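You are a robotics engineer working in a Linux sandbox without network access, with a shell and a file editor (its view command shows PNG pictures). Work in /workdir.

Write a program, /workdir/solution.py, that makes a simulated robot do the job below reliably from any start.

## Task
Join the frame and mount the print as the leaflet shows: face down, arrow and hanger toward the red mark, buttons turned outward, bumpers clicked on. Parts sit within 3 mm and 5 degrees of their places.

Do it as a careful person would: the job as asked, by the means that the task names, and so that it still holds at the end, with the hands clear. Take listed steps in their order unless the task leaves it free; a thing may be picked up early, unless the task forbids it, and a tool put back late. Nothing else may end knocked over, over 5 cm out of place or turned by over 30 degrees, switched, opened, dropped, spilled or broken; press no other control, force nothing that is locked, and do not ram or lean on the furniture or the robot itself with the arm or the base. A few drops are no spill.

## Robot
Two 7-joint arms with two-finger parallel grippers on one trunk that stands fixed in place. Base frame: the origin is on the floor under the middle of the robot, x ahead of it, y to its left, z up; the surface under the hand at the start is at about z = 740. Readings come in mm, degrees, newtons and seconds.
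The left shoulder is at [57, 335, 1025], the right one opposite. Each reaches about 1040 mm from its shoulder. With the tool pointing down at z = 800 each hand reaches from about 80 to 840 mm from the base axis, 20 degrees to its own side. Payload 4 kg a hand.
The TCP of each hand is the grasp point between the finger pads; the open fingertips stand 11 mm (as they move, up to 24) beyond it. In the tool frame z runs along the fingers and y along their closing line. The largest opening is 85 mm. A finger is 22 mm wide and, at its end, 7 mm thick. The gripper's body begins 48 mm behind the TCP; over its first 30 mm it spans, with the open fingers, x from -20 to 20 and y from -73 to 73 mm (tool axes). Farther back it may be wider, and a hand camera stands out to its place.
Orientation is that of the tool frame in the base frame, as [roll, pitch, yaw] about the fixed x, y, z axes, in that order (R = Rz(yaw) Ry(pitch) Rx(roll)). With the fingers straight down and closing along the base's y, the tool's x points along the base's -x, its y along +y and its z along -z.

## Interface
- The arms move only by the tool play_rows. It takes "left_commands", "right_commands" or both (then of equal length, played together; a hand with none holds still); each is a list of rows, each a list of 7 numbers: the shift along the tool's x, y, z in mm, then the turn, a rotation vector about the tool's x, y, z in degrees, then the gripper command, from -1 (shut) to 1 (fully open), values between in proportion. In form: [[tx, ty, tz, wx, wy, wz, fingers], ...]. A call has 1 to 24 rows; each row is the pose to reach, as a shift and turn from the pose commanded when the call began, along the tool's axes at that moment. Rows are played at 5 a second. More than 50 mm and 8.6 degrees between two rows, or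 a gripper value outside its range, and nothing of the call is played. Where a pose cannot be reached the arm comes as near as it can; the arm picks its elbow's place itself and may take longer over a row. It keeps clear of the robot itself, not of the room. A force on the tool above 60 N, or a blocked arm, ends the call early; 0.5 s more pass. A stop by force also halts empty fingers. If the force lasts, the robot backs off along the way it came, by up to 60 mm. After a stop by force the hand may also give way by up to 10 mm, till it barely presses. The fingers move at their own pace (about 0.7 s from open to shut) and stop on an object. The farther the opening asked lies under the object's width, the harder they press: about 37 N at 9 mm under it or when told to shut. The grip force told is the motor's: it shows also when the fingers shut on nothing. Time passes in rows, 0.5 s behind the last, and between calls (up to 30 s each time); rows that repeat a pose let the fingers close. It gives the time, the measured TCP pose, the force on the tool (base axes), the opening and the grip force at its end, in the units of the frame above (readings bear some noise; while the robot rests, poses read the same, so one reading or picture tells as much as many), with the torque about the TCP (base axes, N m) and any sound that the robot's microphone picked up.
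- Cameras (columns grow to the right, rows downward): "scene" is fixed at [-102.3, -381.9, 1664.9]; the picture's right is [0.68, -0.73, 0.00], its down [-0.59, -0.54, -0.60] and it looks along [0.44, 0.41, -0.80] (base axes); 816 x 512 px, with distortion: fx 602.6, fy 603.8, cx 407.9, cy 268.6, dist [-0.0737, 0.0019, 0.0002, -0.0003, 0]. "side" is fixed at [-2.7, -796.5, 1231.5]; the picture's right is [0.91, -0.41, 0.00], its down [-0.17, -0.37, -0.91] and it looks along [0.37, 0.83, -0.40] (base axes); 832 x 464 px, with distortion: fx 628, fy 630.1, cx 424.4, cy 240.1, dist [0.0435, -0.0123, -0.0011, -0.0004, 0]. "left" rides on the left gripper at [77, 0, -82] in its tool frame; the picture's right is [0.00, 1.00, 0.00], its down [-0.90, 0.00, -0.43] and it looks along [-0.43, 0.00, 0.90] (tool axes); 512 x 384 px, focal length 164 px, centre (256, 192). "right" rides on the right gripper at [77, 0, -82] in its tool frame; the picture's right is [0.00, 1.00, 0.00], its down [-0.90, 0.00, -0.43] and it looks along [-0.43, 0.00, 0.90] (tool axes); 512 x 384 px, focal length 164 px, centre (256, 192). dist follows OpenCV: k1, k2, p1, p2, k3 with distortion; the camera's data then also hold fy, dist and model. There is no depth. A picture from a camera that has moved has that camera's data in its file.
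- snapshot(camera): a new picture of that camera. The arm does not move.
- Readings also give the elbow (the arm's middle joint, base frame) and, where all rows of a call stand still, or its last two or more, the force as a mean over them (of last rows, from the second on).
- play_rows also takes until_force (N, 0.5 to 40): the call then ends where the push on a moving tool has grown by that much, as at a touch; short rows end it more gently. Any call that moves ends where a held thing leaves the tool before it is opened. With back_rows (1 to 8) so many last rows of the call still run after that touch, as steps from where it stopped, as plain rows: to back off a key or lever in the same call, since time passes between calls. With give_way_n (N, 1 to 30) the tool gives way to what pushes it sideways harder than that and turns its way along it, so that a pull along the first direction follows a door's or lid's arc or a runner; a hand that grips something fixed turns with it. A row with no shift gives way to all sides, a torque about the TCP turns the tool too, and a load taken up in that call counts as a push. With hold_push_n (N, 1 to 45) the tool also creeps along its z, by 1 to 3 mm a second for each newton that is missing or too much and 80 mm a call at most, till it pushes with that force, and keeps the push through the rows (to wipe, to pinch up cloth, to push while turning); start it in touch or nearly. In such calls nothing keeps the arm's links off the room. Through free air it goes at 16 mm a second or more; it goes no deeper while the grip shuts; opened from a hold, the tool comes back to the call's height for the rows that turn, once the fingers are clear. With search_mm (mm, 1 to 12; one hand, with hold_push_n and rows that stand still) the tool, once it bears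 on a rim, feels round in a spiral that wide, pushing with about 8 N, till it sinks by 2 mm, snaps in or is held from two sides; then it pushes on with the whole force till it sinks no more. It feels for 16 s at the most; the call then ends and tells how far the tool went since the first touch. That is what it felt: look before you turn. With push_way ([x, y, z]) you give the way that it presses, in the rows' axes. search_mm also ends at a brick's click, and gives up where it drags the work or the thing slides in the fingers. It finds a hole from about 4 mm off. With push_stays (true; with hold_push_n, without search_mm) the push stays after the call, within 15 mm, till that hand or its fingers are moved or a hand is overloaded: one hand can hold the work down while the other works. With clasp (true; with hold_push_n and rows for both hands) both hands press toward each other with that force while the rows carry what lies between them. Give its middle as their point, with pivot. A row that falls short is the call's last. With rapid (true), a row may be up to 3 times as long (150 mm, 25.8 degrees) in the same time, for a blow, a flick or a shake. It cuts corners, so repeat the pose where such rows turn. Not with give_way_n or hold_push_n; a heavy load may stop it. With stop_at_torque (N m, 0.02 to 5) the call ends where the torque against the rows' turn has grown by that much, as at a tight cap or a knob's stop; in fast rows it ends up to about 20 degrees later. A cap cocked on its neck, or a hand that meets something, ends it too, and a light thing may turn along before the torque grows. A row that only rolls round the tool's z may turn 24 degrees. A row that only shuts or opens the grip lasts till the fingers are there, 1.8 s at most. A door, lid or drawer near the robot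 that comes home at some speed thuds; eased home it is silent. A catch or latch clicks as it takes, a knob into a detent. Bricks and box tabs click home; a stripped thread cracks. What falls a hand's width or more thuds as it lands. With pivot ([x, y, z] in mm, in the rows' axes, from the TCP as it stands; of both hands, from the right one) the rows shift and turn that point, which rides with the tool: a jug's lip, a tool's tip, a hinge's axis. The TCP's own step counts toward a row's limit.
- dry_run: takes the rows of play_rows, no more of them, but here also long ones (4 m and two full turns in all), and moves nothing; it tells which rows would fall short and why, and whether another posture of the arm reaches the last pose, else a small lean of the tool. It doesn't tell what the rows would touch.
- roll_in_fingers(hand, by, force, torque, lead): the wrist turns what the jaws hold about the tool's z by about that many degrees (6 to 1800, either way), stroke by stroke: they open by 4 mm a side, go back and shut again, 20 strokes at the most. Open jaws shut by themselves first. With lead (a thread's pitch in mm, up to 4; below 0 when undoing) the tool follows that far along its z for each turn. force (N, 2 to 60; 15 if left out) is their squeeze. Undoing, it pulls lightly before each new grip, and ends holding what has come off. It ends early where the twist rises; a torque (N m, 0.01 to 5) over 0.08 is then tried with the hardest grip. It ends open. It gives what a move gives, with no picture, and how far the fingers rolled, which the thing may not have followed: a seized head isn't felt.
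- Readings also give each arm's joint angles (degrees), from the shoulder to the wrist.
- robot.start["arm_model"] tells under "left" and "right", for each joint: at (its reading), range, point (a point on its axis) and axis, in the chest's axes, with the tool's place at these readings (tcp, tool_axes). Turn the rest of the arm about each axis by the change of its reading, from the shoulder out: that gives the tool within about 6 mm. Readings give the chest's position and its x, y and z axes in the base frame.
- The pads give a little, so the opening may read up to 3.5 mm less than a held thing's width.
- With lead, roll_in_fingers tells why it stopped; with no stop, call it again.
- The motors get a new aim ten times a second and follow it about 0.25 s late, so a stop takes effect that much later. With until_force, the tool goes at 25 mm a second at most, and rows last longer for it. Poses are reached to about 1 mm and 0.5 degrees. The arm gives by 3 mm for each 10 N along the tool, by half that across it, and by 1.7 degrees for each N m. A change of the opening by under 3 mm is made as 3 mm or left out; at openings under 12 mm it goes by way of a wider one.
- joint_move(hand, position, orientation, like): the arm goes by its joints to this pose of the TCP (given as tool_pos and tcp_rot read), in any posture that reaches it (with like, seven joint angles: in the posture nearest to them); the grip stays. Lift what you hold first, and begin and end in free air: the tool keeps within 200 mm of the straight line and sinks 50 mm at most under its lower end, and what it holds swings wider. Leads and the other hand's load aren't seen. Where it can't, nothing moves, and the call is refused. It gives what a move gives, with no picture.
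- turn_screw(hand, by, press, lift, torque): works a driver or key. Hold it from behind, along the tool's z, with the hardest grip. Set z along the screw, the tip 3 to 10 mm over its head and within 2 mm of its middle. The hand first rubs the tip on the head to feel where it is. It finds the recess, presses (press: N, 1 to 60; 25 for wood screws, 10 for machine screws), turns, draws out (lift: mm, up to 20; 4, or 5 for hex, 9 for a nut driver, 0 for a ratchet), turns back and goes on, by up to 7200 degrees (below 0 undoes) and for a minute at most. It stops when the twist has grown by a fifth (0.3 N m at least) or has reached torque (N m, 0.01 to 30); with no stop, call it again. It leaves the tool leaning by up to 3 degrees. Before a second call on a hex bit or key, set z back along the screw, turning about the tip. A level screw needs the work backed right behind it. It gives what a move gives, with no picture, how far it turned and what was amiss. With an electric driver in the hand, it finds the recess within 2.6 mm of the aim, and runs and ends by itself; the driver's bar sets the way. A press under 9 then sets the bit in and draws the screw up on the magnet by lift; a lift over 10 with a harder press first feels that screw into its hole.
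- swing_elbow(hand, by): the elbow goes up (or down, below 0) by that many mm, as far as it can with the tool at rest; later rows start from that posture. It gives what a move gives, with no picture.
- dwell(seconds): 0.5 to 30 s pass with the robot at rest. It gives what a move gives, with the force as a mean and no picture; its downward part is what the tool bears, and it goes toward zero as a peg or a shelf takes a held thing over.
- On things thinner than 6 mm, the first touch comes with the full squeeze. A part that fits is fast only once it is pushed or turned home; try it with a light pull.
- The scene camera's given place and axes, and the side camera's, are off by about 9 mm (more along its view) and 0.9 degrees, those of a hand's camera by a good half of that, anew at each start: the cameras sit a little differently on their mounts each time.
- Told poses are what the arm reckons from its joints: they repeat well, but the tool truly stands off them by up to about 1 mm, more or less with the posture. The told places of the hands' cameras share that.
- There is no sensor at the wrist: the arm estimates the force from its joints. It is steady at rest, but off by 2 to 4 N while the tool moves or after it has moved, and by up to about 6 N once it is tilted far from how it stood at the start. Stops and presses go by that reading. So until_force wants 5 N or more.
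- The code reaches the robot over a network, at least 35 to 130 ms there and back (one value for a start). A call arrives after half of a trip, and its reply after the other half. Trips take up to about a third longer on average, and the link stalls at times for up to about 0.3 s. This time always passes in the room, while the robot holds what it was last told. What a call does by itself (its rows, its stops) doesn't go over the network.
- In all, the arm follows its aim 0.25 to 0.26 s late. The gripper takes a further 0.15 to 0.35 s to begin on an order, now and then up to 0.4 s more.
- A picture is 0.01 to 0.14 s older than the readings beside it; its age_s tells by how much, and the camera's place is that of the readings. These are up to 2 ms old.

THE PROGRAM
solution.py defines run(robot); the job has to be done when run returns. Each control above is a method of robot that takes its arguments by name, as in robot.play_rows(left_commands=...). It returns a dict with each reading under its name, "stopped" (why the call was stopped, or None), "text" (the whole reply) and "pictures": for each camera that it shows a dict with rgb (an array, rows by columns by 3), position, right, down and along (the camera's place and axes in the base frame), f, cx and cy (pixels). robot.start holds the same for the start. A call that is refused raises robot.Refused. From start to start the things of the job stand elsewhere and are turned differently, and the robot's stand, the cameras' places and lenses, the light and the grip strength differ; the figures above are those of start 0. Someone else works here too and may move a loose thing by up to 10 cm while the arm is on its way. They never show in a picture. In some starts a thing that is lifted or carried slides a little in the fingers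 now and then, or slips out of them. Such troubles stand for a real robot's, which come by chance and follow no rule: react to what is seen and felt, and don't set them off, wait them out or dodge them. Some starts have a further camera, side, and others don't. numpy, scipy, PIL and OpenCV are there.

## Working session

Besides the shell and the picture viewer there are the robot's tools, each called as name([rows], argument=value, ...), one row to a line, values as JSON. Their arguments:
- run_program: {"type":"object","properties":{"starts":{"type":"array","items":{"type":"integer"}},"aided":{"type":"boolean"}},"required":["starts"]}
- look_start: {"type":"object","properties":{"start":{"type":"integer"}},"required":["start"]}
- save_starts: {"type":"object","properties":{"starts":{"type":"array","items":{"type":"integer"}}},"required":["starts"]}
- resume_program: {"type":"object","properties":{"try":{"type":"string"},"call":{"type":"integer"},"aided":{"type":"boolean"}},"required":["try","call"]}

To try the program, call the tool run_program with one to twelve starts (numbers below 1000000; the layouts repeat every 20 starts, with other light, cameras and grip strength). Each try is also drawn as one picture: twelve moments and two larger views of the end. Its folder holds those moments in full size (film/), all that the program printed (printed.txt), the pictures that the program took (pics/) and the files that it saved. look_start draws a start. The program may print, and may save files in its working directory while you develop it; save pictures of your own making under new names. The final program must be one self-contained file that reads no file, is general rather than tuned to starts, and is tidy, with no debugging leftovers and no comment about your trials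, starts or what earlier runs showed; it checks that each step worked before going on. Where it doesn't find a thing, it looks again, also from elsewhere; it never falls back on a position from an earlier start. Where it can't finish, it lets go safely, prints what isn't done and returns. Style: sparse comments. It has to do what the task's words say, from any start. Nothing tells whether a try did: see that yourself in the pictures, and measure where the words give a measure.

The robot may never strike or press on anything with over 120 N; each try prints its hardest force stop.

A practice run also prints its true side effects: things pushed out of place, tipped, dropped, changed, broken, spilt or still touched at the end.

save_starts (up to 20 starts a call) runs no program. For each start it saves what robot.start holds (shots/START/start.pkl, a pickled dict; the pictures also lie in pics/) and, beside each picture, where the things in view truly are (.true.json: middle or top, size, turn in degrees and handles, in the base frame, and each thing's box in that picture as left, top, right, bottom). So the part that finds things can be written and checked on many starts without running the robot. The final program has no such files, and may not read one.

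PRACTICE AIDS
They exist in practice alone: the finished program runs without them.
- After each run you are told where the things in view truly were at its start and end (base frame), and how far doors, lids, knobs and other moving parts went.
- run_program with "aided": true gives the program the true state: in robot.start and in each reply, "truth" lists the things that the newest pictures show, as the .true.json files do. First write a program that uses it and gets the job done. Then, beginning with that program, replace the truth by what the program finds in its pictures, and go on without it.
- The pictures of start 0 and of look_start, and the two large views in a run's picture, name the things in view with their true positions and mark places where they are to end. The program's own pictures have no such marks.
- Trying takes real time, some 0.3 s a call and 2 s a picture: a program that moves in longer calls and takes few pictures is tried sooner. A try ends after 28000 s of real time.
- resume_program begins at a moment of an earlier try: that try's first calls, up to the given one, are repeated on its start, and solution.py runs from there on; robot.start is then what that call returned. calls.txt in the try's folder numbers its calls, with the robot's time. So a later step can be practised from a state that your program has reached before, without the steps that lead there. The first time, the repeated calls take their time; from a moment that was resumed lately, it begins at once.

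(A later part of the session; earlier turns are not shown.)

```bash
cd /workdir; cat src/e_job.py
```

```text
class Job:
    def __init__(self, robot):
        self.left, self.right = Hand(robot, "left"), Hand(robot, "right")
        self.hand = self.right
        self.jig = None
        self.stack = FLOOR
        self.laid, self.racks, self.sheets = [], [], []
        self.passed, self.others, self.last, self.origin = [], [], None, None

    def at(self, x, y, z, yaw=0.0):
        """A place given from the jig's middle, x toward the red mark; z is the base's."""
        return np.r_[placed([x, y, 0], self.jig)[:2], z, self.jig[3] + yaw]

    def ground(self, point):
        """The height of the top under a point."""
        x, y, _ = local(point[:3], self.jig)
        for (a, b), level in ((66, 91), self.stack), ((SHORT, LONG), TOP), ((108, 133), FLOOR):
            if abs(x) < a and abs(y) < b:
                return level
        return BOARD if on_board(x, y) else TABLE

    def blocks(self):
        """What the hand has to keep clear of; the leaflet stands beyond the board."""
        out = [(self.at(0, 0, FLOOR), 108, 133), (self.at(280, 70, 1000), 100, 380)]
        out += [(beside(self.at(*spot), 0, 3, 0), half, 17) for half, spot in self.laid]
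        for i, j in CORNERS:
            out += [(self.at(82 * i, 125 * j, BRACKET), 24, 6), (self.at(100 * i, 107 * j, BRACKET), 6, 24)]
        out += [(np.r_[foot[:2], foot[2] + 13, 0], 8, 8) for foot in self.others]
        out += [(self.at(x, y + 79 * k, BRACKET + 1), 9, 11) for x, y in self.racks for k in (1, -1)]
        return out + [(self.at(x, y, BOARD + 130), 6, 90) for x, y, _ in self.sheets]

    def room(self, pose, opening):
        return clearance(pose, gripper(round(opening)), self.blocks())

    def park(self, hand):
        if hand.want[2] < 940:
            hand.go(hand.nearest([*hand.want[:2], 940]), lean=(0, 0))
        hand.go([420, 430 * hand.side, 1070], 90 * hand.side, (0, 0))

    def use(self, hand):
        if hand is not self.hand:
            self.park(self.hand)
            self.hand = hand
        return hand

    def reaching(self, place):
        """The hand to use at a place: the present one if it will do."""
        return max((self.left, self.right), key=lambda h: min(h.margin(place), 40) + 1e-3 * (h is self.hand))

    def travel(self, pose):
        """Goes over to a pose, as low as the way is clear; the fingers change their opening on the way."""
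        hand = self.hand
        gaps = np.linspace(hand.gap, hand.opening, int(abs(hand.gap - hand.opening) / 20) + 2)
        for z in 828, 860, 905, 940:
            a, b = (np.r_[hand.nearest([*p[:2], max(p[2], z)], p[4:]), p[3:]] for p in (hand.want, pose))
            if all(self.room(p, gap) > 8 for p in np.linspace(a, b, 25)[1:] for gap in gaps):
                break
        for p in a, b, pose:
            if np.abs(p - hand.want).max() > 0.5:
                hand.go(p, p[3], p[4:])

    def visit(self, x, y, z, yaw):
        """Looks from a place over the board, or from as near to it as the arm comes."""
        hand, spot = self.hand, self.at(x, y, z, yaw)
        hand.opening = 85
        self.travel(np.r_[hand.nearest(spot), min(spot[3] + 360 * np.arange(-1, 2), key=hand.twist), 0, 0])
        return hand.look()

    def look_down(self, point):
        """Looks with the camera straight over a point, or failing that from high over it."""
        hand = self.hand
        poses = (np.r_[beside(np.r_[point[:2], z, yaw], 77, 0, 0), 0, 0] for z in (823, 850, 880, 925) for yaw in hand.yaws(self.jig[3], 45))
        high = np.r_[hand.nearest([*point[:2], 940]), hand.want[3], 0, 0]
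        self.travel(next((p for p in poses if hand.margin(p) > 10 and self.room(p, hand.opening) > 8), high))
        return hand.look()

    def feel(self, spot, level, force=6):
        """Sets the shut fingertips down at a spot; gives the height of the touch over the level."""
        hand = self.hand
        over = level + tip(0) + 24
        hand.height(max(hand.want[2], over))
        hand.go([*spot[:2], over], lean=(0, 0))
        hand.grip(0)
        hand.height(over - 31, step=3, until_force=force)
        log('felt', hand.pose[2] - level - tip(0))
        return hand.pose[2] - level - tip(0)

    def press(self, force, more=0):
        """Presses where the fingertips stand; more is a further way in mm."""
        hand = self.hand
        hand.stay(8, hold_push_n=force)
        if more:
            hand.play([hand.aim - [0, 0, more, 0, 0, 0]] * 3, bears=True)
        log('pressed', hand.pose[2] - tip(0), hand.force)
        hand.height(hand.pose[2] + 45)

    def survey(self):
        """Finds the jig; with each hand, feels the height of its floor and calibrates the camera on it."""
        self.left.unfold()
        self.right.unfold()
        for x, y in (440, 0), (440, 130), (440, -130), (560, 0), (340, 0):
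            self.right.go(self.right.nearest([x, y, 1030 if x > 500 else 1000]), 0, (0, 0))
            self.jig = find_plate(self.right.look())
            if self.jig is not None:
                break
        else:
            raise Trouble("the jig was not found")
        for hand in self.right, self.left:
            self.use(hand)
            s = hand.side
            hand.go(self.at(0, 0, 940), self.jig[3] + 90 * s)
            hand.gain = balance(hand.look(), self.jig)
            log('gain', hand.gain)
            rise = self.feel(self.jig, FLOOR)
            if not -6 < rise < 15:
                raise Trouble("the jig's floor was not felt")
            hand.rebase([0, 0, rise])
            hand.height(860)
            for d in 0, 15, -15:
                views = [self.visit(x + d, y, z, yaw) for x, y, z, yaw in ((0, 20 * s, 860, 90 * s), (-20, 0, 860, 180), (20, 0, 860, 0),
                                                                          (30, -120 * s, 930, 0), (30, 120 * s, 930, 0))]
                jig, mount, share = calibrate(views, self.jig, hand.mount)
                if share > 0.6:
                    break
            else:
                raise Trouble(f"the {hand.name} camera could not be calibrated on the jig")
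            hand.mount = mount
            if hand is self.right:
                self.jig = jig
            hand.rebase([*(jig - self.jig)[:2], 0])
            log(hand.name, jig, hand.mount, share, hand.datum)
        self.survey_racks()

    def survey_racks(self):
        self.use(self.left)
        for d in 0, 15, -15:
            views = [self.visit(x + d + 77, 295, 930, 0) for x in (-200, -120, -35, 50)]
            found = find_sheets(views, self.jig)
            log('sheets', np.ravel(found))
            if min(score for _, _, score in found) > 0.33:
                self.racks = [(x, y) for x, y, _ in found]
                self.sheets = [(*local(foot[:3], self.jig)[:2], turned) for foot, turned in name_sheets(views, [self.at(*r, BOARD) for r in self.racks])]
                log('named', np.ravel(self.sheets))
                return
        raise Trouble("the four sheets were not found in their racks")

    def sight_jig(self):
        """The board is loose, so the jig is looked up again."""
        for spot in (0, 20 * self.hand.side, 880, 90 * self.hand.side), (-20, 0, 900, 180), (20, 0, 900, 0):
            view = self.visit(*spot)
            jig, share = fit([view], lambda x: placed(BRACKETS, x), self.jig, [8, 8, 0, 1.5], pale, (10, 5, 2), BRACKET_BACKS)
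            log('jig', jig - self.jig, share)
            if share > 0.5:
                self.jig = jig
                return view
        raise Trouble("the jig was not found again")

    def sighted_mouldings(self, half, goal):
        """Looks over the board's right end from one spot after another; the handiest mouldings come first."""
        hand = self.hand
        for spot in (-30, -320, 960, 90 * hand.side), (-30, -400, 920, 90 * hand.side), (60, -300, 940, 180), (-60, -280, 940, 0), (0, -180, 960, 270):
            found = find_mouldings(self.visit(*spot), self.jig, half)
            yield from sorted(found, key=lambda p: abs(wrap(p[3] - goal[3])) / 20 - min(hand.margin(p + [0, 0, 45, 0]), 40) - self.ground(p))

    def draw_near(self, place):
        """Slides a moulding to where the upright hand can take it; the grip is off its middle and leans as the reach needs."""
        hand = self.hand
        holds = sorted(product(range(-50, 51, 25), range(-15, 16, 5), range(-20, 21, 5)), key=lambda h: np.abs(h) @ [1, 12, 5])
        x, *tilt = max(holds, key=lambda h: min(hand.margin(beside(place, h[0], 0, 15), rz(place[3])[:2, :2] @ h[1:]), -10))
        tips = np.array([0, 0, -tip(28), 180 * np.round((place[3] - hand.want[3]) / 180)])
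        hand.opening = 46
        hand.carry(tips, beside(place, x, 0, 25), tilt)
        hand.carry(tips, beside(place, x, 0, -8), tilt, step=3, until_force=8)
        if hand.grip(0) > 20:
            hand.shift([*(hand.nearest(place + [0, 0, 30, 0]) - place[:3])[:2], 1], step=5, until_force=15)
        log('slid', x, tilt, hand.gap, hand.force)
        hand.grip(46)
        hand.shift([0, 0, 45])

    def lift_moulding(self, place, yaw):
        """Gives the moulding's place from the tool, or None. Beside a neighbour the fingers go down less open."""
        hand = self.hand
        if self.ground(place) == TABLE:
            place[2] = TABLE + 24 + self.feel(place, TABLE + 24)
            hand.shift([0, 0, 12])
        for opening in 42, 33:
            hand.opening = opening
            hand.settle([*place[:2], place[2] + tip(42) + 6], yaw)
            if not hand.height(place[2] - 11.5 + tip(28), step=4, until_force=8):
                break
        held = hand.pose[2] - tip(28) < place[2] - 6 and 23 < hand.grip(0) < 30
        grip = np.r_[local(place[:3], hand.pose), wrap(place[3] - hand.pose[3])]
        if not held:
            hand.grip(36)
        elif self.origin is None or self.ground(place) == BOARD:
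            self.origin = place
        hand.height(830)
        return grip if held else None

    def plan_turn(self, place, goal):
        """The tool's yaws for taking a moulding and for laying it, within the wrist's range and clear of the leaflet."""
        hand = self.hand

        def cost(plan):
            twist, room = max(map(hand.twist, plan)), self.room(np.r_[place[:2], 840, plan[0], 0, 0], 85)
            return max(twist, 150), twist + 0.1 * abs(plan[0] - plan[1]) - 3 * min(room, 0)
        return min(((a, a + wrap(goal[3] - place[3]) + k) for a in hand.yaws(place[3], 180) for k in (0, 360, -360)), key=cost)

    def take_moulding(self, half, goal):
        """Lifts a moulding; gives its place from the tool, and the tool's yaw at the goal."""
        hand = self.hand
        for place in self.sighted_mouldings(half, goal):
            for _ in range(5):
                start, end = self.plan_turn(place, goal)
                hand.opening = 85
                hand.go(hand.nearest([*place[:2], 840]), start, (0, 0))
                before, place = place, min(find_mouldings(hand.look(), self.jig, half), key=lambda p: apart(p, place), default=None)
                log('moulding', before, place)
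                if place is None:
                    break
                if apart(place, before) > 8 or abs(wrap(place[3] - before[3])) > 5:
                    continue
                if hand.margin(place + [0, 0, 45, 0]) < -15:
                    self.draw_near(place)
                    continue
                grip = self.lift_moulding(place, start + wrap(place[3] - start, 180))
                if grip is not None:
                    return grip, end + wrap(place[3] - before[3])
        raise Trouble("a moulding was not found")

    def held_moulding(self, half, grip):
        """Shows the moulding against the jig's floor; gives where it is in the hand, or None if it hangs amiss."""
        hand = self.hand
        yaw = hand.yaws(self.jig[3] + 90, 180)[0]
        hand.go(placed([30, 0, 0], np.r_[self.jig[:2], 830, yaw]), yaw, (0, 0))
        view = hand.look()

        def shape(x):
            return placed(placed(moulding(half) @ turn([0, x[4], 0]).T, x), view.pose)
        tries = [fit([view], shape, [x, *grip[1:], 0], [8, 0.7, 1.5, 0.5, 2], lambda v: -blue(v), (7, 3, 2)) for x in range(-72, 73, 12)]
        seen, share = max(tries, key=lambda t: t[1])
        log('held', grip, seen, share)
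        return np.r_[seen[:2], grip[2], seen[3]] if share > 0.8 and abs(seen[0]) < 25 and abs(seen[4]) < 2.7 else None

    def return_moulding(self):
        """Lays the held moulding down where one was last taken from the board."""
        hand = self.hand
        hand.height(845)
        hand.go([*self.origin[:2], 845], hand.yaws(self.origin[3], 180)[0], (0, 0))
        hand.let_go()

    def clear_stray(self, half, near):
        """Finds a moulding that fell or did not sit; unless it lies free on the board, it is laid back there."""
        hand = self.hand
        x, y, _ = local(near[:3], self.jig)
        views = [self.visit(min(x, 60), y, 930, yaw) for yaw in (90, 270)]
        place = find_stray(views, self.jig, half, near, [placed(moulding(h), self.at(*spot)) for h, spot in self.laid])
        if place is None or any(apart(p, place) < 20 and abs(local(p[:3], self.jig)[1]) > 133 + half for p in find_mouldings(views[0], self.jig, half)):
            return
        yaw = min(hand.yaws(place[3], 180), key=hand.twist)
        poses = [np.r_[beside(place, x, 0, tip(28) - 5)[:3], yaw, 0, 0] for x in (0, 20, -20, 40, -40)]
        pose = max(poses, key=lambda p: min(self.room(p, 50), 3))
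        hand.go([*pose[:2], 860], yaw)
        top = place[2] + 8 + self.feel(pose, place[2] + 8)
        hand.shift([0, 0, 12])
        hand.grip(52)
        hand.height(top - 11 + tip(28), step=4, until_force=8)
        if 20 < hand.grip(0) < 36:
            return self.return_moulding()
        hand.grip(52)
        hand.height(860)

    def seat_long(self, grip, goal):
        """One tip goes in first and finds its bracket, so that the other clears its own."""
        hand = self.hand
        hand.carry(grip, beside(goal, -2.5, 3, 24), (0, 2.5))
        hand.carry(grip, beside(goal, -2.5, 3, 7.7), (0, 2.5), step=4, until_force=8)
        for x, y, z, pitch in (3, 3, 7.7, 2.5), (2.5, 3, 2.5, 0), (2, 3, -3, 0), (0, -4, -1, 0):
            hand.carry(grip, beside(goal, x, y, z), (0, pitch), step=2, rate=1, bears=True)
        hand.grip(42)

    def seat_short(self, grip, goal):
        """Goes in over the brackets; pushed into the mitres, it lines up and sinks."""
        hand = self.hand
        hand.carry(grip, beside(goal, 0, -5, 26))
        hand.carry(grip, beside(goal, 0, -5, 11), step=4, until_force=8)
        hand.carry(grip, beside(goal, 0, 3, 11), step=3, bears=True)
        hand.carry(grip, beside(goal, 0, 3, -2), step=3, until_force=10)
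        hand.grip(42)

    def nudge_short(self, goal):
        hand = self.hand
        hand.height(TOP + tip(0) + 25)
        hand.grip(42)
        grip = np.array([0, 0, 11.5 - tip(28), 180 * np.round((goal[3] - hand.want[3]) / 180)])
        hand.carry(grip, beside(goal, 0, -2, 30))
        for y, z in (-2, 3), (11.5, 3), (0, 1), (11.5, 1), (0, 1), (0, 30):
            hand.carry(grip, beside(goal, 0, y, z), step=6, until_force=20)

    def lay_moulding(self, half, goal):
        hand = self.use(self.right if self.right.margin(goal) > 0 else self.left)
        stray = None
        for _ in range(6):
            try:
                if stray is not None:
                    self.clear_stray(half, stray)
                grip, yaw = self.take_moulding(half, goal)
                grip, stray = self.held_moulding(half, grip), None
                if grip is None:
                    self.return_moulding()
                    continue
                hand.go(self.at(0, 0, 830), yaw)
                (self.seat_long if half == LONG else self.seat_short)(grip, goal)
                rise = self.feel(goal, TOP, 9)
                if rise > 1.5 and half == SHORT:
                    self.nudge_short(goal)
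                    rise = self.feel(goal, TOP, 9)
                hand.height(835)
                if abs(rise) < 1.5:
                    return
                stray = goal
            except Upset:
                stray = hand.pose.copy()
                hand.let_go()
        raise Trouble("a moulding did not go into the jig")

    def lay_frame(self):
        for half, spot in (LONG, (80, 0, TOP, 90)), (LONG, (-80, 0, TOP, -90)), (SHORT, (0, 105, TOP, 180)), (SHORT, (0, -105, TOP, 0)):
            self.lay_moulding(half, self.at(*spot))
            self.laid.append((half, spot))
```

```bash
cd /workdir; cat dev/hooks.py; cat dev/t7.py; cat dev/none.py; cat dev/st.py; ls runs/047_start47 runs/047_start47/film; tail -30 runs/047_start47/log.txt | cut -c1-260
```

```text
import pickle, sys, os, time as _t
np.set_printoptions(precision=2,suppress=True,linewidth=220)
def log(*a):
    with open('log.txt','a') as f: print(' '.join(str(x) for x in a).replace('  ',' ').replace('  ',' ').replace('  ',' '),file=f)
_play=Hand.play
def play(s,poses,**how):
    goal=np.array(poses[-1])
    try: r=_play(s,poses,**how)
    except Exception as e:
        log('!!',s.name[0],goal,'pose',s.pose,repr(e)[:300]); raise
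    log(f'#{CALLS[0]}',s.name[0],goal,'err',s.pose-goal,'gap',s.gap,'F',s.force,'T',np.array(s.robot.last[s.name+'_torque']),how or '','TOUCH' if r else '',[l[:110] for l in s.robot.last['text'].split('\n') if not l.startswith(('time_s','left_','right_','chest','stops so')) and 'as was asked' not in l and 'joints allow' not in l] or '','q',np.array(s.robot.last[s.name+'_joint angles']).round().astype(int))
    return r
Hand.play=play
_look=Hand.look; NV=[0]; CALLS=[0]
def look(s):
    v=_look(s); NV[0]+=1
    d=dict(v.__dict__); d.pop('soft',0); d['rgb']=v.rgb.astype(np.uint8); d['free']=v.free.astype(np.uint8)
    pickle.dump(d,open(f'v{NV[0]}.pkl','wb')); log('VIEW',NV[0],s.name,v.pose); return v
Hand.look=look
class Count:
    def __init__(s,r): s.r=r; s.start=r.start; s.Refused=r.Refused
    def __getattr__(s,n):
        f=getattr(s.r,n)
        def g(**k):
            o=f(**k); CALLS[0]+=1; s.last=o; return o
        return g
def save(job,tag):
    d={k:v for k,v in job.__dict__.items() if k not in('robot','left','right','hand')}; d['hand']=job.hand.name
    for n in('left','right'): d[n]={k:v for k,v in getattr(job,n).__dict__.items() if k!='robot'}
    d['calls']=CALLS[0]
    pickle.dump(d,open(f'state_{tag}.pkl','wb')); log('STATE',tag,'call',CALLS[0])
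def load(robot,path):
    job=Job(Count(robot)); d=pickle.load(open('/workdir/runs/'+path+'.pkl','rb')); CALLS[0]=d.pop('calls')
    for n in('left','right'): getattr(job,n).__dict__.update(d.pop(n))
    job.__dict__.update(d); job.hand=getattr(job,d['hand']); return job
def things(job):
    if 'truth' not in job.hand.robot.start: return ''
    o=job.hand.robot.snapshot(camera=job.hand.name)
    return [(t['name'][:7],t['centre'],t.get('yaw'),t.get('tilt')) for t in o.get('truth',[]) if t.get('tilt',0)%90 and 'button'!=t['name'][-6:]]
def match(robot,pattern):
    import glob
    def off(d):
        n=pickle.load(open(d,'rb'))['calls']
        return abs(float(open(os.path.dirname(d)+'/calls.txt').read().split('\n')[n-1].split()[1])-robot.start['time_s'])
    ds=sorted(glob.glob('/workdir/runs/'+pattern+'.pkl'),key=off); log('MATCH',robot.start['time_s'],[(d[14:-4],round(off(d),2)) for d in ds[:3]])
    assert off(ds[0])<2
    return load(robot,ds[0][14:-4])

_run=run
def run(robot):
    try: _run(Count(robot))
    except Exception:
        import traceback; log(traceback.format_exc()); raise
def resync(job,robot,**yaws):
    for n in('left','right'):
        h=getattr(job,n); h.aim[3]=yaws.get(n,h.aim[3]); h.read(robot.start); h.aim=h.pose.copy(); h.want=h.pose.copy(); h.opening=round(h.gap)
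def tell(job,cam='scene',pat=('mould','key','mount','acryl')):
    o=job.hand.robot.snapshot(camera=cam); J=np.r_[job.jig[:2],0]
    print(' | '.join(f"{t['name'][:5]} {np.round(np.array(t['centre'])-J).astype(int).tolist()} {t.get('yaw')} {t.get('tilt','')}" for t in o.get('truth',[]) if any(p in t['name'] for p in pat)))
def run(robot):
    job=load(robot,'044_start55/state_6'); resync(job,robot,right=-90)
    hand=job.hand; x,y,_=job.sheets[0]; print(x,y)
    def t(s): 
        o=robot.snapshot(camera='right'); print(s,[{k:v for k,v in t.items() if k not in('box','size')} for t in o['truth'] if 'mount' in t['name']],hand.pose)
    t('rack'); hand.grip(0); t('grip'); hand.height(905, step=15); t('lift')
    hand.go(job.at(max(x, -110), -30, 930)); t('back'); hand.lower_elbow(920)
    hand.bring(np.zeros(3), job.at(38, -80, 930), job.level_tool(90, 15)); t('roll')
import sys,glob,re,numpy as np
for r in sorted(glob.glob(f'/workdir/runs/{sys.argv[1]}_*')):
    L=open(r+'/log.txt').read().split('\n'); ph=[l for l in L if l.startswith('STATE')]
    c=lambda p:sum(l.startswith(p) for l in L)
    ex=[float(l.split(']')[1].split()[0]) for l in L if l.startswith('examined')]
    fl=sum(1 for l in L if re.match(r'#\d+ r',l) and ' 0. 0. ] err' in l and int(l.split('q [')[-1].strip(' ]').split()[5])<0)
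    print(r[14:],'calls',[int(l.split()[3]) for l in ph],'held',c('held'),'exam',len(ex),'min %.2f'%min([e for e in ex if e>0] or [0]),'grip',c('grip'),'sweep',c('sweep'),'button',c('button'),'stray',c('stray'),'flip',fl,'short',sum('out of reach' in l for l in L))
    for l in L:
        if l.startswith('!!') or 'Error' in l: print('    ',l[:260])
    p=open(r+'/printed.txt').read().strip()
    if p: print('    >',p[-200:])
runs/047_start47:
calls.txt
film
film.png
log.txt
pics
printed.txt
solution.py
state_7.pkl
state_8.pkl
state_9.pkl
v1.pkl
v10.pkl
v11.pkl
v12.pkl
v13.pkl
v14.pkl
v15.pkl
v16.pkl
v17.pkl
v18.pkl
v19.pkl
v2.pkl
v20.pkl
v21.pkl
v22.pkl
v23.pkl
v24.pkl
v25.pkl
v26.pkl
v27.pkl
v28.pkl
v29.pkl
v3.pkl
v30.pkl
v31.pkl
v32.pkl
v33.pkl
v34.pkl
v35.pkl
v36.pkl
v37.pkl
v38.pkl
v39.pkl
v4.pkl
v40.pkl
v41.pkl
v42.pkl
v43.pkl
v44.pkl
v45.pkl
v46.pkl
v47.pkl
v48.pkl
v49.pkl
v5.pkl
v50.pkl
v51.pkl
v52.pkl
v53.pkl
v54.pkl
v55.pkl
v56.pkl
v57.pkl
v6.pkl
v7.pkl
v8.pkl
v9.pkl

runs/047_start47/film:
00_0s.png
01_24s.png
02_61s.png
03_88s.png
04_111s.png
05_141s.png
06_203s.png
07_252s.png
08_312s.png
09_388s.png
10_531s.png
11_618s.png
#442 r [ 548.8 -106.99 797.6 -134.76 0. 0. ] err [-0.2 0.39 8. -0.04 -0.21 -0.21] gap 0.0 F [ 0.1 -2.6 3.2] T [0.28 0.08 0.03] {'until_force': 6} TOUCH q [26 45 2 86 -2 49 22]
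#443 r [ 548.8 -106.99 797.6 -134.76 0. 0. ] err [ 0.1 0.39 8. -0.04 -0.07 0.07] gap 0.0 F [ 0. -3.1 2.9] T [ 0.3 0.1 -0.02] {'until_force': 6} TOUCH q [26 45 2 85 -2 49 22]
felt 1.0
#444 r [ 548.9 -106.6 805.6 -134.8 -0.07 0.07] err [ 0.2 0.2 -0.8 0.1 0.07 -0.21] gap 0.0 F [-11.8 -9. 39.8] T [0.13 0.39 0.01] {'bears': True, 'hold_push_n': 40} q [26 46 2 85 -2 49 22]
pressed 781.2 [-11.8 -9. 39.8]
#445 r [ 549.1 -106.4 849.8 -134.76 0. 0. ] err [ 0. -1. -22.9 -0.04 -0. -0. ] gap 0.0 F [0.2 0.2 0.6] T [-0.21 -0.02 0. ] q [25 44 2 84 -1 52 22]
#446 r [ 549.1 -106.4 849.8 -134.76 0. 0. ] err [ 0.7 -0.2 0.2 -0.04 -0. -0. ] gap 0.0 F [ 0.6 -0.1 1.6] T [-0.06 0.11 -0.04] q [25 42 2 83 -1 55 22]
#447 r [ 549.1 -106.4 849.8 -134.76 0. 0. ] err [ 0.2 0.1 0. -0.04 -0.07 0.07] gap 0.0 F [0. 0. 1.8] T [-0.09 0.03 -0.01] q [25 42 2 83 -1 55 22]
#448 r [ 548.8 -106.99 828.6 -134.76 0. 0. ] err [ 0.3 0.49 0. -0.04 -0.07 0.07] gap 0.0 F [-0.6 -0.8 1.7] T [0. 0.07 0. ] q [25 43 2 84 -1 52 22]
#449 r [ 548.89 -106.84 828.6 -134.77 -0.02 0.02] err [ 0.01 0.24 -0.3 -0.03 -0.05 0.05] gap 0.0 F [-0.5 -0.8 1.6] T [-0.02 0.02 -0.03] {'bears': True} q [25 43 2 84 -1 52 22]
#450 r [ 548.8 -106.99 797.6 -134.76 0. 0. ] err [-0.2 -0.21 7.9 -0.04 -0.07 0.07] gap 0.0 F [-0.8 -0.9 2.9] T [ 0.03 -0.19 0.02] {'until_force': 6} TOUCH q [25 45 1 86 -1 49 22]
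#451 r [ 548.8 -106.99 797.6 -134.76 0. 0. ] err [ 0.1 -0.01 7.9 -0.04 -0.07 0.07] gap 0.0 F [-0.7 -0.8 3. ] T [ 0. -0.19 0.04] {'until_force': 6} TOUCH q [25 45 1 85 -1 49 22]
felt 0.900000000000091
#452 r [ 548.9 -107. 828. -134.76 0. 0. ] err [ 0. -0.5 -0. -0.04 0.35 -0.07] gap 0.0 F [0.7 0. 0.6] T [-0.1 0.26 -0.05] q [25 43 1 85 -1 52 22]
STATE 7 call 452
#453 r [ 548.9 -107. 905. -134.76 0. 0. ] err [-0.5 -0.3 0.2 -0.04 0.28 0. ] gap 85.2 F [-1.2 -1.1 0.7] T [ 0.03 -0.37 -0.01] q [25 38 1 80 -1 63 22]
#454 r [466.84 -20.21 905. -89.76 0. 0. ] err [-0.34 -0.39 0.2 0.06 0.1 -0.2 ] gap 85.2 F [ 1.1 -1.3 0.9] T [ 0.23 0.06 -0.11] q [ 30 35 -11 85 8 60 47]
#455 r [466.84 -20.21 880. -89.76 0. 0. ] err [-0.04 0.31 -0.5 -0.14 0.1 0. ] gap 85.2 F [ 0.9 -1.9 2.8] T [0.15 0.25 0.13] q [ 30 37 -11 87 8 56 46]
VIEW 57 right [467.18 -20.06 879.26 -89.9 0.1 -0.1 ]
jig [ 0.81 -1.03 0. -0.2 ] 0.968503937007874
#458 r [467.57 -1.25 930. -89.97 0. 0. ] err [ 0.03 -0.25 0.6 0.07 0.1 -0.1 ] gap 85.2 F [-0.8 -1.8 1.3] T [ 0.12 -0.08 0.06] q [ 32 35 -12 80 7 65 46]
#459 r [302.43 149.34 915. -89.97 90. 0.05] err [ 0.27 -0.34 -0. 0.07 -0. 0.11] gap 25.5 F [ 0.4 -0.9 2.8] T [-0.49 0.25 -0.12] q [-15 112 -79 130 11 -26 104]
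#460 r [302.42 164.34 855. -89.97 90. 0.05] err [ 0.08 0.46 1.6 1.06 -0.1 0.58] gap 25.5 F [ 1.9 -1.4 2.2] T [-0.3 0.28 0.07] ['the right upper arm leant on something, up to 27 N'] q [-16 120 -76 124 16 -21 108]
!! r [302.4 194.34 855. -89.97 90. 0.05] pose [314.2 172.9 856. -90.34 89.77 -1.41] Upset('the right hand was stopped: stopped in row 5 (right hand): the arm was blocked (upper arm on something outside); the commanded pose is now the measured one')
#462 r [314.2 172.9 940. -90.34 0. 0. ] err [-0.6 0.2 0.6 0.04 0.1 0.1 ] gap 25.5 F [-0.9 -0.1 1.6] T [-0.05 -0.07 -0.04] ['hardest press of base, trunk or arm so far: 61 N'] q [70 39 13 70 -9 72 33]
#463 r [ 420. -430. 1070. -90. 0. 0.] err [-0.4 -0.2 0.2 -0.2 -0.1 -0.1] gap 25.5 F [ 0.7 -0.2 2. ] T [0.02 0.12 0.03] ['hardest press of base, trunk or arm so far: 61 N'] q [ 17 10 39 94 -6 79 113]
#464 l [ 419.86 430.61 1069.82 90.09 0.03 0.06] err [-0.52 0.14 -0.22 0.11 0.17 0.04] gap 26.0 F [ 0.1 0.5 -0.5] T [-0.05 0.07 -0.11] {'bears': True} ['hardest press of base, trunk or arm so far: 61 N'] q [-38 11 -27 92 5 79 100]
#465 l [ 420. 430. 1100. 90. 0. 0.] err [-0.15 0.35 0.3 0.1 0.2 0. ] gap 26.0 F [ 2. 0.7 -0.6] T [ 0. 0.29 -0.03] ['hardest press of base, trunk or arm so far: 61 N'] q [-38 10 -26 87 5 84 101]
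#466 l [ 420. 430. 1070. 90. 0. 0.] err [-0.35 -0.35 -0.5 0.1 0.2 0.2 ] gap 26.0 F [0.2 0.8 0.9] T [-0.06 -0.02 -0.07] ['hardest press of base, trunk or arm so far: 61 N'] q [-37 11 -26 92 5 79 100]
#467 r [ 420. -430. 1070. -90. 0. 0.] err [-0.7 0.2 0.4 -0.2 -0.1 -0.1] gap 25.5 F [ 0.6 -0.1 1.4] T [0. 0.14 0.01] ['hardest press of base, trunk or arm so far: 61 N'] q [ 17 9 39 94 -6 79 113]
```

```bash
cd /workdir; cat src/f_keys.py src/h_back.py
```

```text
    def small_parts(self, view, kind):
        """The feet of what may be loose parts of this kind, each with a score."""
        out = []
        for uv, even in specks(view, kind):
            for level in TOP, self.stack, FLOOR, BOARD, TABLE:
                foot = view.ground(uv, level + (10 if kind is BUMPERS else 7))
                foot[2] = level
                if self.ground(foot) == level:
                    x, y, _ = local(foot, self.jig)
                    bracket = level == FLOOR and abs(x) > 55 and abs(y) > 80 and kind is BUMPERS
                    if even > 0.4 and -222 < x < 160 and not bracket and all(apart((x, y), p) > 9 for p in self.passed):
                        out.append((even, foot))
                    break
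        return out

    def examine(self, spot, kind, sighted=False):
        """Looks straight down on a spot; gives the foot and the lie of the part there, or None."""
        self.use(self.reaching(np.r_[spot[:2], 830])).opening = 30
        view = self.look_down(spot)
        seen = {k.name: [foot for _, foot in self.small_parts(view, k)] for k in (KEYS, BUMPERS)}
        feet = [foot for foot in seen[kind.name] if apart(foot, spot) < 18] or [spot] * sighted
        score, foot, lie = max((match_lie(view, foot, kind) for foot in feet), key=lambda t: t[0], default=(0, None, None))
        log('examined', spot, score, foot, lie and kind.lies.index(lie))
        if score < 0.55:
            return None
        self.others = [other for group in seen.values() for other in group if 11 < apart(other, foot) < 60]
        return foot, lie

    def find_part(self, kind, hand):
        """Looks where the last part was left, and then round the jig; the parts in this hand's reach come first."""
        spots = [(-20, -70, 905, 0), (-20, 70, 905, 0), (0, 0, 905, 90 * hand.side), (0, 70, 905, 270), (0, -90, 905, 90), (-90, 0, 905, 0),
                 (60, 0, 905, 180), (0, -250, 905, 90), (-60, 280, 960, 0), (20, 280, 960, 180), (-60, -280, 905, 0)]
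        last, self.last = self.last, None
        if last is not None:
            found = self.examine(last, kind)
            if found:
                return found
            x, y, _ = local(last[:3], self.jig)
            spots.insert(0, (min(x, 20), y, 930, 90 * hand.side))
        for least in 0.85, 0.4:
            tried = []
            for spot in spots:
                self.use(hand if hand.margin(self.at(*spot)) > -60 else self.reaching(self.at(*spot)))
                parts = self.small_parts(self.visit(*spot), kind)
                log('specks', [np.r_[f, e] for e, f in parts])
                for even, foot in sorted(parts, key=lambda p: -p[0] - (hand.margin(p[1] + [0, 0, 50]) > 20)):
                    if even > least and all(apart(foot, p) > 8 for p in tried):
                        tried.append(foot)
                        found = self.examine(foot, kind, sighted=True)
                        if found:
                            return found
        raise Trouble(f"a {kind.name} was not found")

    def plan_pinch(self, hand, foot, tips, sides, pitches):
        """The cost, pose and opening for fingertips over a foot; sides are (yaw, width, length, cost). Skew and lean find room."""
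        plans = [(cost + abs(skew) / 24 + abs(pitch - pitches[0]) / 20 + 2 * bool(skew or pitch - pitches[0]) + hand.twist(yaw) / 200,
                  yaw + skew, pitch, width, width + 8 + length * abs(np.sin(np.radians(skew))))
                 for side, width, length, cost in sides for yaw in hand.yaws(side, 360)
                 for skew in ((0, 12, -12, 24, -24) if length else (0,)) for pitch in pitches if hand.twist(yaw + skew) <= 150]
        best = np.inf, None, None
        for cost, yaw, pitch, width, opening in sorted(plans):
            pose = np.r_[0, 0, 0, yaw, rz(yaw)[:2, 1] * pitch]
            pose[:3] = foot[:3] + [0, 0, max(tips, 0.9 + 11 * abs(np.sin(np.radians(pitch))))] - tip(width) * axes(pose)[:, 2]
            if cost < best[0] and hand.margin(pose, pose[4:]) > 0:
                room = self.room(pose, opening)
                best = min(best, (cost + 4 * max(3 - room, 0) + 0.5 * max(6 - room, 0), pose, opening), key=lambda t: t[0])
        return best

    def pinch(self, foot, pose, opening, refit):
        """Lifts a small part, after a last look if it stands upright; gives the place of its foot from the tool, or None."""
        hand = self.hand
        hand.opening = opening
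        self.travel(pose + [0, 0, 55, 0, 0, 0])
        self.last = foot
        if refit:
            seen, share = refit(hand.look(), foot)
            log('pinch', pose, opening, 'seen', seen, seen - foot, share)
            if share < 0.4 or apart(seen, foot) > 5:
                return None
            foot, pose = seen, pose + np.r_[seen - foot, 0, 0]
        hand.settle(pose[:3] + [0, 0, 20], pose[3])
        held = not hand.height(pose[2], step=4, until_force=7) and 9 < hand.grip(0) < 21
        grip = np.r_[local(foot[:3], hand.pose), 0] * [1, 0, 1, 0]
        log('grip', grip, hand.gap)
        if not held:
            hand.grip(opening)
        hand.height(max(pose[2] + 25, 828))
        return grip if held else None

    def put_down(self, pitch=None):
        """Stands the held part inside the frame, with the tool at its present lean or at a new one."""
        hand, spot = self.hand, self.at(-15, 0, self.stack)
        if pitch is None:
            pitch = hand.want[4:] @ rz(hand.want[3])[:2, 1]
        sides = [(a, hand.gap, 0, abs(wrap(a - hand.want[3])) / 180 - hand.margin(spot + [0, 0, 20, 0], rz(a)[:2, 1] * pitch) / 100)
                 for a in self.jig[3] + np.arange(0, 360, 45)]
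        _, pose, _ = self.plan_pinch(hand, spot, 0, sides, [pitch])
        self.travel(pose + [0, 0, 18, 0, 0, 0])
        hand.height(pose[2] - 3, step=2, until_force=6)
        hand.grip(hand.gap + 10)
        hand.height(828)
        self.last = spot

    def fetch(self, kind, hand):
        """Lifts a part upright and square with this hand. One that cannot be taken so is first set right inside the frame."""
        missed = []
        for _ in range(12):
            foot, lie = self.find_part(kind, hand)
            upright, plans = lie is kind.lies[0], []

            def sides(yaws, width, length, cost):
                return [(a, width, length, cost + 5 * sum(apart(foot, p) < 5 and abs(wrap(a - p[3], 180)) < 30 for p in missed)) for a in foot[3] + yaws]
            along = sides(np.arange(0, 360, min(lie.period, 180)), lie.width, lie.length, 0)
            across = sides(np.array([90, 270]), lie.length, lie.width, 2.5) if lie.length else []
            for h in self.left, self.right:
                cost, *plan = self.plan_pinch(h, foot, lie.tips, along + across, (0, 12, -12, 22, -22))
                plans.append((cost + 5 * (h is not hand) + 10 * (not upright), h, *plan, None))
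                if not upright:
                    cost, *plan = self.plan_pinch(h, foot, lie.tips, sides(np.arange(0, 360, lie.period), lie.width, 0, 0), [-25])
                    plans.append((cost + 2 * (h is not hand), h, *plan, 50))
            cost, taker, pose, opening, tumble = min(plans, key=lambda p: p[0])
            log('plan', cost, taker.name, pose, opening, tumble)
            if pose is None:
                self.passed.append(local(foot[:3], self.jig))
                continue
            self.use(taker)
            grip = self.pinch(foot, pose, opening, kind.refit if upright else None)
            if grip is None:
                missed.append(np.r_[foot[:3], pose[3]])
                continue
            square = not pose[4:].any() and abs(wrap(pose[3] - foot[3], lie.period)) < 1 and hand.gap < lie.width + 1.5
            if upright and taker is hand and square:
                return grip
            self.put_down(tumble)
        raise Trouble(f"a {kind.name} could not be picked up")

    def insert_key(self, grip, socket):
        """Dips one corner in, slides it into the socket's corner and stands the key up; tells whether it sank."""
        hand = self.hand
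        socket[3] = hand.yaws(socket[3], 180)[0]
        self.travel(np.r_[beside(socket, 10 - grip[0], 0, 24 - grip[2]), 0, 0])
        seen, share = fit([hand.look()], lambda x: placed(SOCKET, x), socket, [2, 2, 0, 0], lambda v: -v.rgb[..., 0], (4, 2, 2), loop(6))
        log('socket', seen - socket, share)
        if share < 0.5:
            return False
        socket[:2] = seen[:2]
        way = max(np.array(CORNERS) * [0.6, 0.8], key=lambda w: hand.margin(socket + [0, 0, 30, 0], rz(socket[3])[:, :2] @ [-12 * w[1], 12 * w[0]]))

        def put(along, z, tilt, **how):
            hand.carry(grip, beside(socket, *(along * way), z), (-tilt * way[1], tilt * way[0]), **how)
        put(-2.8, 6, 12)
        put(-2.8, -2.3, 12, step=2, bears=True)
        put(2.8, -2.3, 12, step=1.5, bears=True)
        put(2.2, -3.5, 0, rate=2, bears=True)
        put(0.3, -7.5, 0, step=2, bears=True)
        log('sunk', hand.pose[2] + grip[2] - TOP, hand.force)
        return hand.pose[2] + grip[2] < TOP - 4

    def key_home(self, socket):
        """Presses down a key that stands in the socket; tells whether one is in it and flush."""
        hand = self.hand
        hand.opening = 30
        view = self.look_down(socket)
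        off, _, _ = view.plan(unlike(view, KEYS), socket, (5, 1.5), 0.5)
        log('socket colour', np.median(off))
        if np.median(off) > 0.09:
            return False
        self.travel(np.r_[socket[:2], 828, hand.yaws(socket[3], 180)[0], 0, 0])
        rise = self.feel(socket, TOP)
        for force, more in (40, 0), (45, 0), (45, 2):
            if rise > 10.5:
                break
            self.press(force, more)
            rise = self.feel(socket, TOP)
            if rise < 1:
                break
        hand.height(828)
        return rise < 2

    def set_part(self, kind, spot, enter, home):
        """Fetches a key or a bumper, enters it at its spot and presses it home."""
        hand = self.reaching(self.at(*spot) + [0, 0, 50, 0])
        for attempt in range(6):
            if attempt:
                self.sight_jig()
            seat, hand.heard = self.at(*spot), ""
            try:
                if not enter(self.fetch(kind, hand), seat):
                    hand.height(828)
                    self.put_down()
                    continue
                hand.grip(hand.gap + 9)
                self.last = seat
            except Upset:
                self.last = self.hand.pose[:3] + tip(0) * axes(self.hand.pose)[:, 2]
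                self.hand.let_go()
            if apart(self.last, seat) < 25:
                self.use(hand)
                if home(seat):
                    self.passed.append(spot)
                    self.last = None
                    return
        raise Trouble(f"a {kind.name} did not go home")

    def join_frame(self):
        self.use(self.right)
        self.sight_jig()
        spots = [(81.1 * i, 106.1 * j, TOP, -45 * i * j) for i, j in CORNERS]
        for spot in sorted(spots, key=lambda s: self.right.margin(self.at(*s))):
            self.set_part(KEYS, spot, self.insert_key, self.key_home)

    def swing_button(self, button, by):
        """The fin is taken toward its tail, so that the fingers clear the frame as they turn."""
        hand = self.hand
        yaw = next(a for a in hand.yaws(button[3], 180) if hand.twist(a + by) <= 150)
        hand.go(beside(button, -5, 0, 47), yaw)
        hand.settle(beside(button, -5, 0, 12 + tip(3)), within=0.5)
        hand.height(button[2] + 1.5 + tip(3), step=2, until_force=6)
        if hand.pose[2] - tip(3) < TOP + 1.5 and hand.grip(0) > 1.5:
            pivot = np.r_[placed([5, 0, 0], np.r_[hand.want[:3], button[3]]), button[3]]
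            arc = np.linspace(0, by, int(abs(by) / 6) + 2)[1:]
            poses = [np.r_[placed([-5, 0, 0], pivot + [0, 0, 0, a]), yaw + a, 0, 0] for a in arc]
            hand.play(poses, bears=True)
            hand.want = poses[-1]

    def turn_button(self, shut):
        hand = self.use(self.reaching(shut + [0, 0, 50, 0]))
        hand.opening = 8
        for slack in range(4, 10):
            button, share = fit_button(self.look_down(shut), shut)
            left = wrap(shut[3] - button[3])
            log('button', local(button[:3], shut), left, share)
            if share < 0.5:
                hand.go(yaw=hand.yaws(hand.want[3] + 45, 90)[0])
            elif -10 < left < slack:
                return
            else:
                with suppress(Upset):
                    self.swing_button(button, min(left, 91) + 2)
                hand.grip(8)
                hand.height(828)
        raise Trouble("a button did not turn outward")

    def turn_buttons(self):
        self.sight_jig()
        for x, y, yaw in BUTTONS:
            self.turn_button(self.at(x, y, self.stack + 1, yaw))

    def slip_on(self, grip, stud):
        """Sets the held bumper over its stud; tells whether it sank."""
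        hand = self.hand
        seen = find_stud(self.look_down(stud), stud)
        if seen is None:
            return False
        log('stud', seen - stud)
        stud[:] = *seen[:3], hand.yaws(self.jig[3], 90)[0]
        hand.carry(grip, beside(stud, 0, 0, 14))
        hand.settle(beside(stud, -grip[0], 0, 5 - grip[2]), within=0.4)
        hand.shift([0, 0, -12], step=1.5, until_force=6)
        log('foot', hand.pose[2] + grip[2] - self.stack, hand.force, local(hand.pose[:3], stud))
        return hand.pose[2] + grip[2] < self.stack + 4

    def bumper_home(self, stud):
        """Presses on a bumper that stands over the stud; tells whether it has clicked on."""
        hand = self.hand
        for force, more in (35, 0), (45, 0), (45, 2), (0, 0):
            stands = abs(self.feel(stud, self.stack + 11)) < 2.5
            if not (stands and force) or "snap" in hand.heard:
                break
            self.press(force, more)
        hand.height(828)
        return stands and "snap" in hand.heard

    def set_bumpers(self):
        self.sight_jig()
        for x, y in STUDS:
            self.set_part(BUMPERS, (x, y, self.stack + 6), self.slip_on, self.bumper_home)
```

View /workdir/runs/047_start47/film.png

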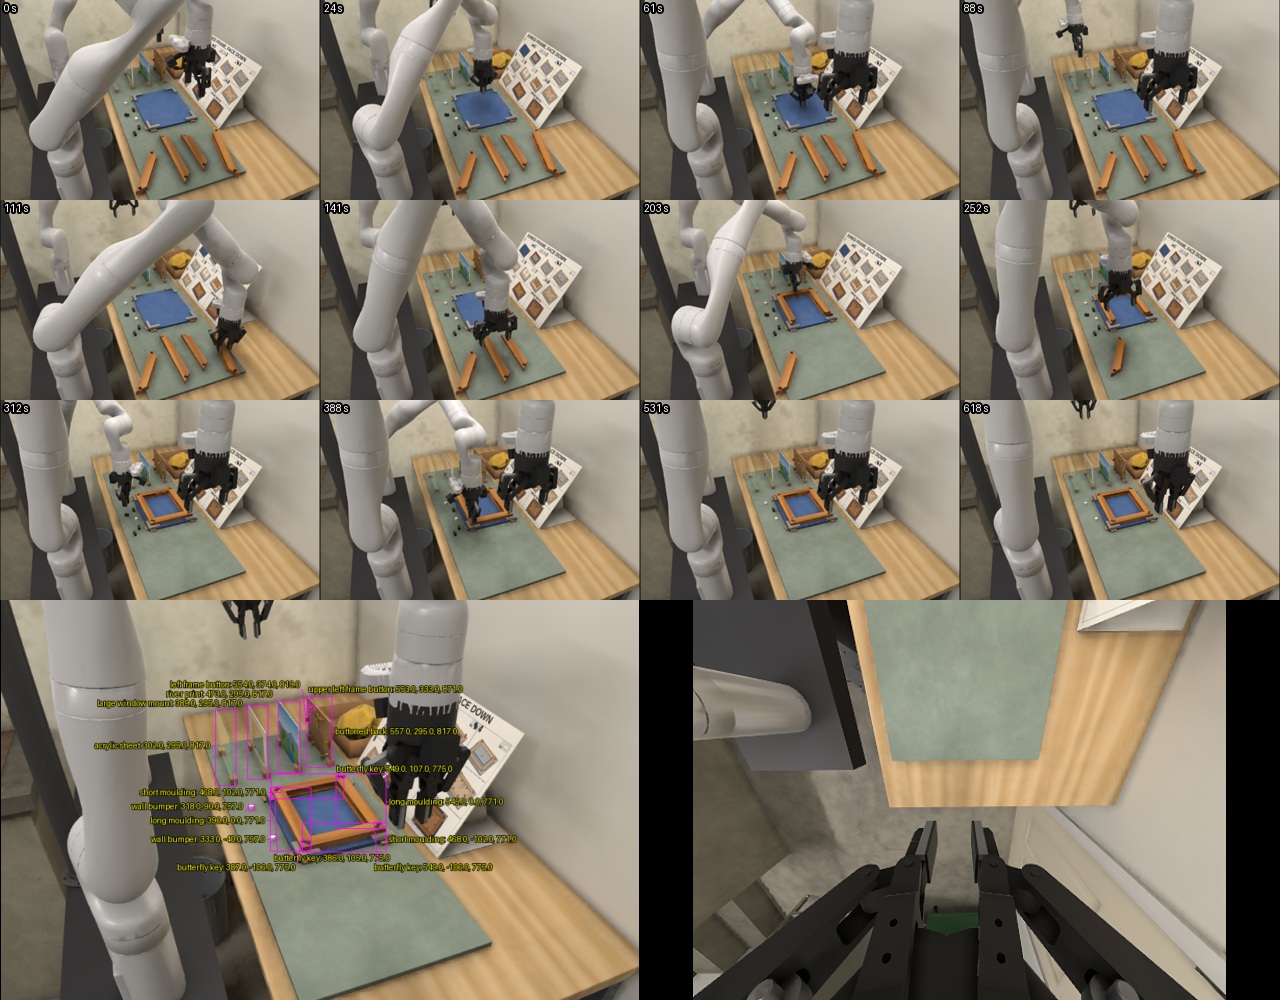

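```bash
cd /workdir; for r in runs/04[47]_*; do n=$(grep -n "^STATE 7" $r/log.txt | cut -d: -f1); [ -z "$n" ] && continue; echo $r; tail -n +$n $r/log.txt | grep -E "^#[0-9]+ r .* 90\. +-?[0-9.]+ ?\] err" | head -3 | sed -E 's/err.*q /q /' ; done
```

```text
runs/044_start45
#423 r [301.64 151.11 915. -90.01 90. -0.02] q [ -9 94 -64 130 43 -39 62]
#424 r [301.65 166.11 855. -90.01 90. -0.02] q [ -9 103 -60 124 52 -36 62]
#425 r [301.65 196.11 855. -90.01 90. -0.02] q [ -4 103 -62 121 48 -37 63]
runs/044_start46
#462 r [302.05 102.01 915. -90.09 90. -0.14] q [-23 110 -76 135 13 -24 103]
#463 r [302.07 117.01 855. -90.09 90. -0.14] q [-25 120 -71 128 20 -18 105]
#464 r [302.12 147.01 855. -90.09 90. -0.14] q [-19 120 -73 126 20 -21 104]
runs/044_start49
#442 r [252.69 201.27 915. -90.06 90. -0.1 ] q [ 8 88 -57 131 40 -57 58]
#443 r [252.7 216.27 855. -90.06 90. -0.1 ] q [ 9 96 -53 124 47 -57 58]
#444 r [252.74 246.27 855. -90.06 90. -0.1 ] q [ 13 95 -55 120 45 -56 57]
runs/044_start51
#462 r [251.67 199.47 915. -90.11 90. -0.17] q [ 3 96 -66 131 32 -50 73]
#463 r [251.69 214.47 855. -90.11 90. -0.17] q [ 3 106 -63 125 40 -46 73]
#464 r [251.75 244.47 855. -90.11 90. -0.17] q [ 8 105 -65 121 39 -46 72]
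runs/044_start55
#521 r [253.47 252.02 915. -90. 90. -0. ] q [ 13 87 -60 124 36 -55 57]
#522 r [253.47 267.02 855. -90. 90. -0. ] q [ 15 95 -56 118 43 -55 56]
#523 r [253.47 297.02 855. -90. 90. -0. ] q [ 19 95 -57 113 42 -53 55]
runs/047_start35
#545 r [252.74 249.4 915. -89.94 90. 0.09] q [ 15 84 -56 124 37 -58 53]
#546 r [252.72 264.4 855. -89.94 90. 0.09] q [ 17 92 -52 118 44 -58 52]
#547 r [252.69 294.4 855. -89.94 90. 0.09] q [ 20 92 -55 114 42 -56 52]
runs/047_start41
#416 r [302.96 199.17 915. -89.84 90. 0.25] q [ -4 99 -71 125 32 -34 73]
#417 r [302.92 214.17 855. -89.84 90. 0.25] q [ -4 109 -70 119 40 -30 75]
#418 r [302.84 244.17 855. -89.84 90. 0.25] q [ 1 109 -71 115 38 -31 74]
runs/047_start42
#430 r [251.73 199.62 915. -90.11 90. -0.17] q [ 4 96 -65 131 33 -51 71]
#431 r [251.76 214.62 855. -90.11 90. -0.17] q [ 4 104 -61 124 42 -47 71]
#432 r [251.82 244.62 855. -90.11 90. -0.17] q [ 8 104 -63 120 41 -47 70]
runs/047_start44
#424 r [252.76 299.77 915. -89.88 90. 0.2 ] q [ 22 82 -56 117 35 -57 48]
#425 r [252.73 314.77 855. -89.88 90. 0.2 ] q [ 24 90 -52 110 42 -58 47]
#426 r [252.66 344.77 855. -89.88 90. 0.2 ] q [ 27 90 -54 106 40 -55 46]
runs/047_start47
#459 r [302.43 149.34 915. -89.97 90. 0.05] q [-15 112 -79 130 11 -26 104]
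#460 r [302.42 164.34 855. -89.97 90. 0.05] q [-16 120 -76 124 16 -21 108]
runs/047_start48
#612 r [301.98 301.04 915. -89.89 90. 0.18] q [ 10 101 -77 111 26 -33 76]
#613 r [301.95 316.04 855. -89.89 90. 0.18] q [ 10 109 -76 105 35 -30 75]
#614 r [301.9 346.04 855. -89.89 90. 0.18] q [ 14 110 -79 100 35 -29 75]
runs/047_start50
#497 r [302.13 299.1 915. -89.99 90. 0.01] q [ 9 101 -77 111 27 -34 76]
#498 r [302.13 314.1 855. -89.99 90. 0.01] q [ 10 110 -77 105 35 -30 76]
#499 r [302.13 344.1 855. -89.99 90. 0.01] q [ 14 110 -78 101 35 -29 75]
runs/047_start52
#456 r [302.77 265.5 915. -90.03 90. -0.05] q [ 6 98 -72 116 32 -37 69]
#457 r [302.77 280.5 855. -90.03 90. -0.05] q [ 7 107 -71 110 40 -34 70]
#458 r [302.79 310.5 855. -90.03 90. -0.05] q [ 11 106 -72 106 39 -33 68]
runs/047_start53
#441 r [303.53 200.2 915. -90.21 90. -0.34] q [ -4 99 -71 125 32 -36 73]
#442 r [303.59 215.2 855. -90.21 90. -0.34] q [ -4 109 -69 119 39 -32 76]
#443 r [303.7 245.2 855. -90.21 90. -0.34] q [ 1 108 -71 115 38 -32 75]
runs/047_start54
#403 r [303.25 150.71 915. -89.77 90. 0.36] q [-15 111 -80 130 11 -26 104]
runs/047_start55
#535 r [253.05 250.45 915. -89.85 90. 0.23] q [ 14 86 -57 124 37 -57 55]
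#536 r [253.01 265.45 855. -89.85 90. 0.23] q [ 16 93 -54 118 44 -56 54]
#537 r [252.94 295.45 855. -89.85 90. 0.23] q [ 19 93 -56 113 42 -54 53]
runs/047_start56
#418 r [302.32 199.22 915. -90.02 90. -0.04] q [ -5 102 -74 125 28 -33 80]
#419 r [302.32 214.22 855. -90.02 90. -0.04] q [ -5 112 -72 119 35 -28 82]
#420 r [302.34 244.22 855. -90.02 90. -0.04] q [ 0 112 -74 115 34 -29 82]
```

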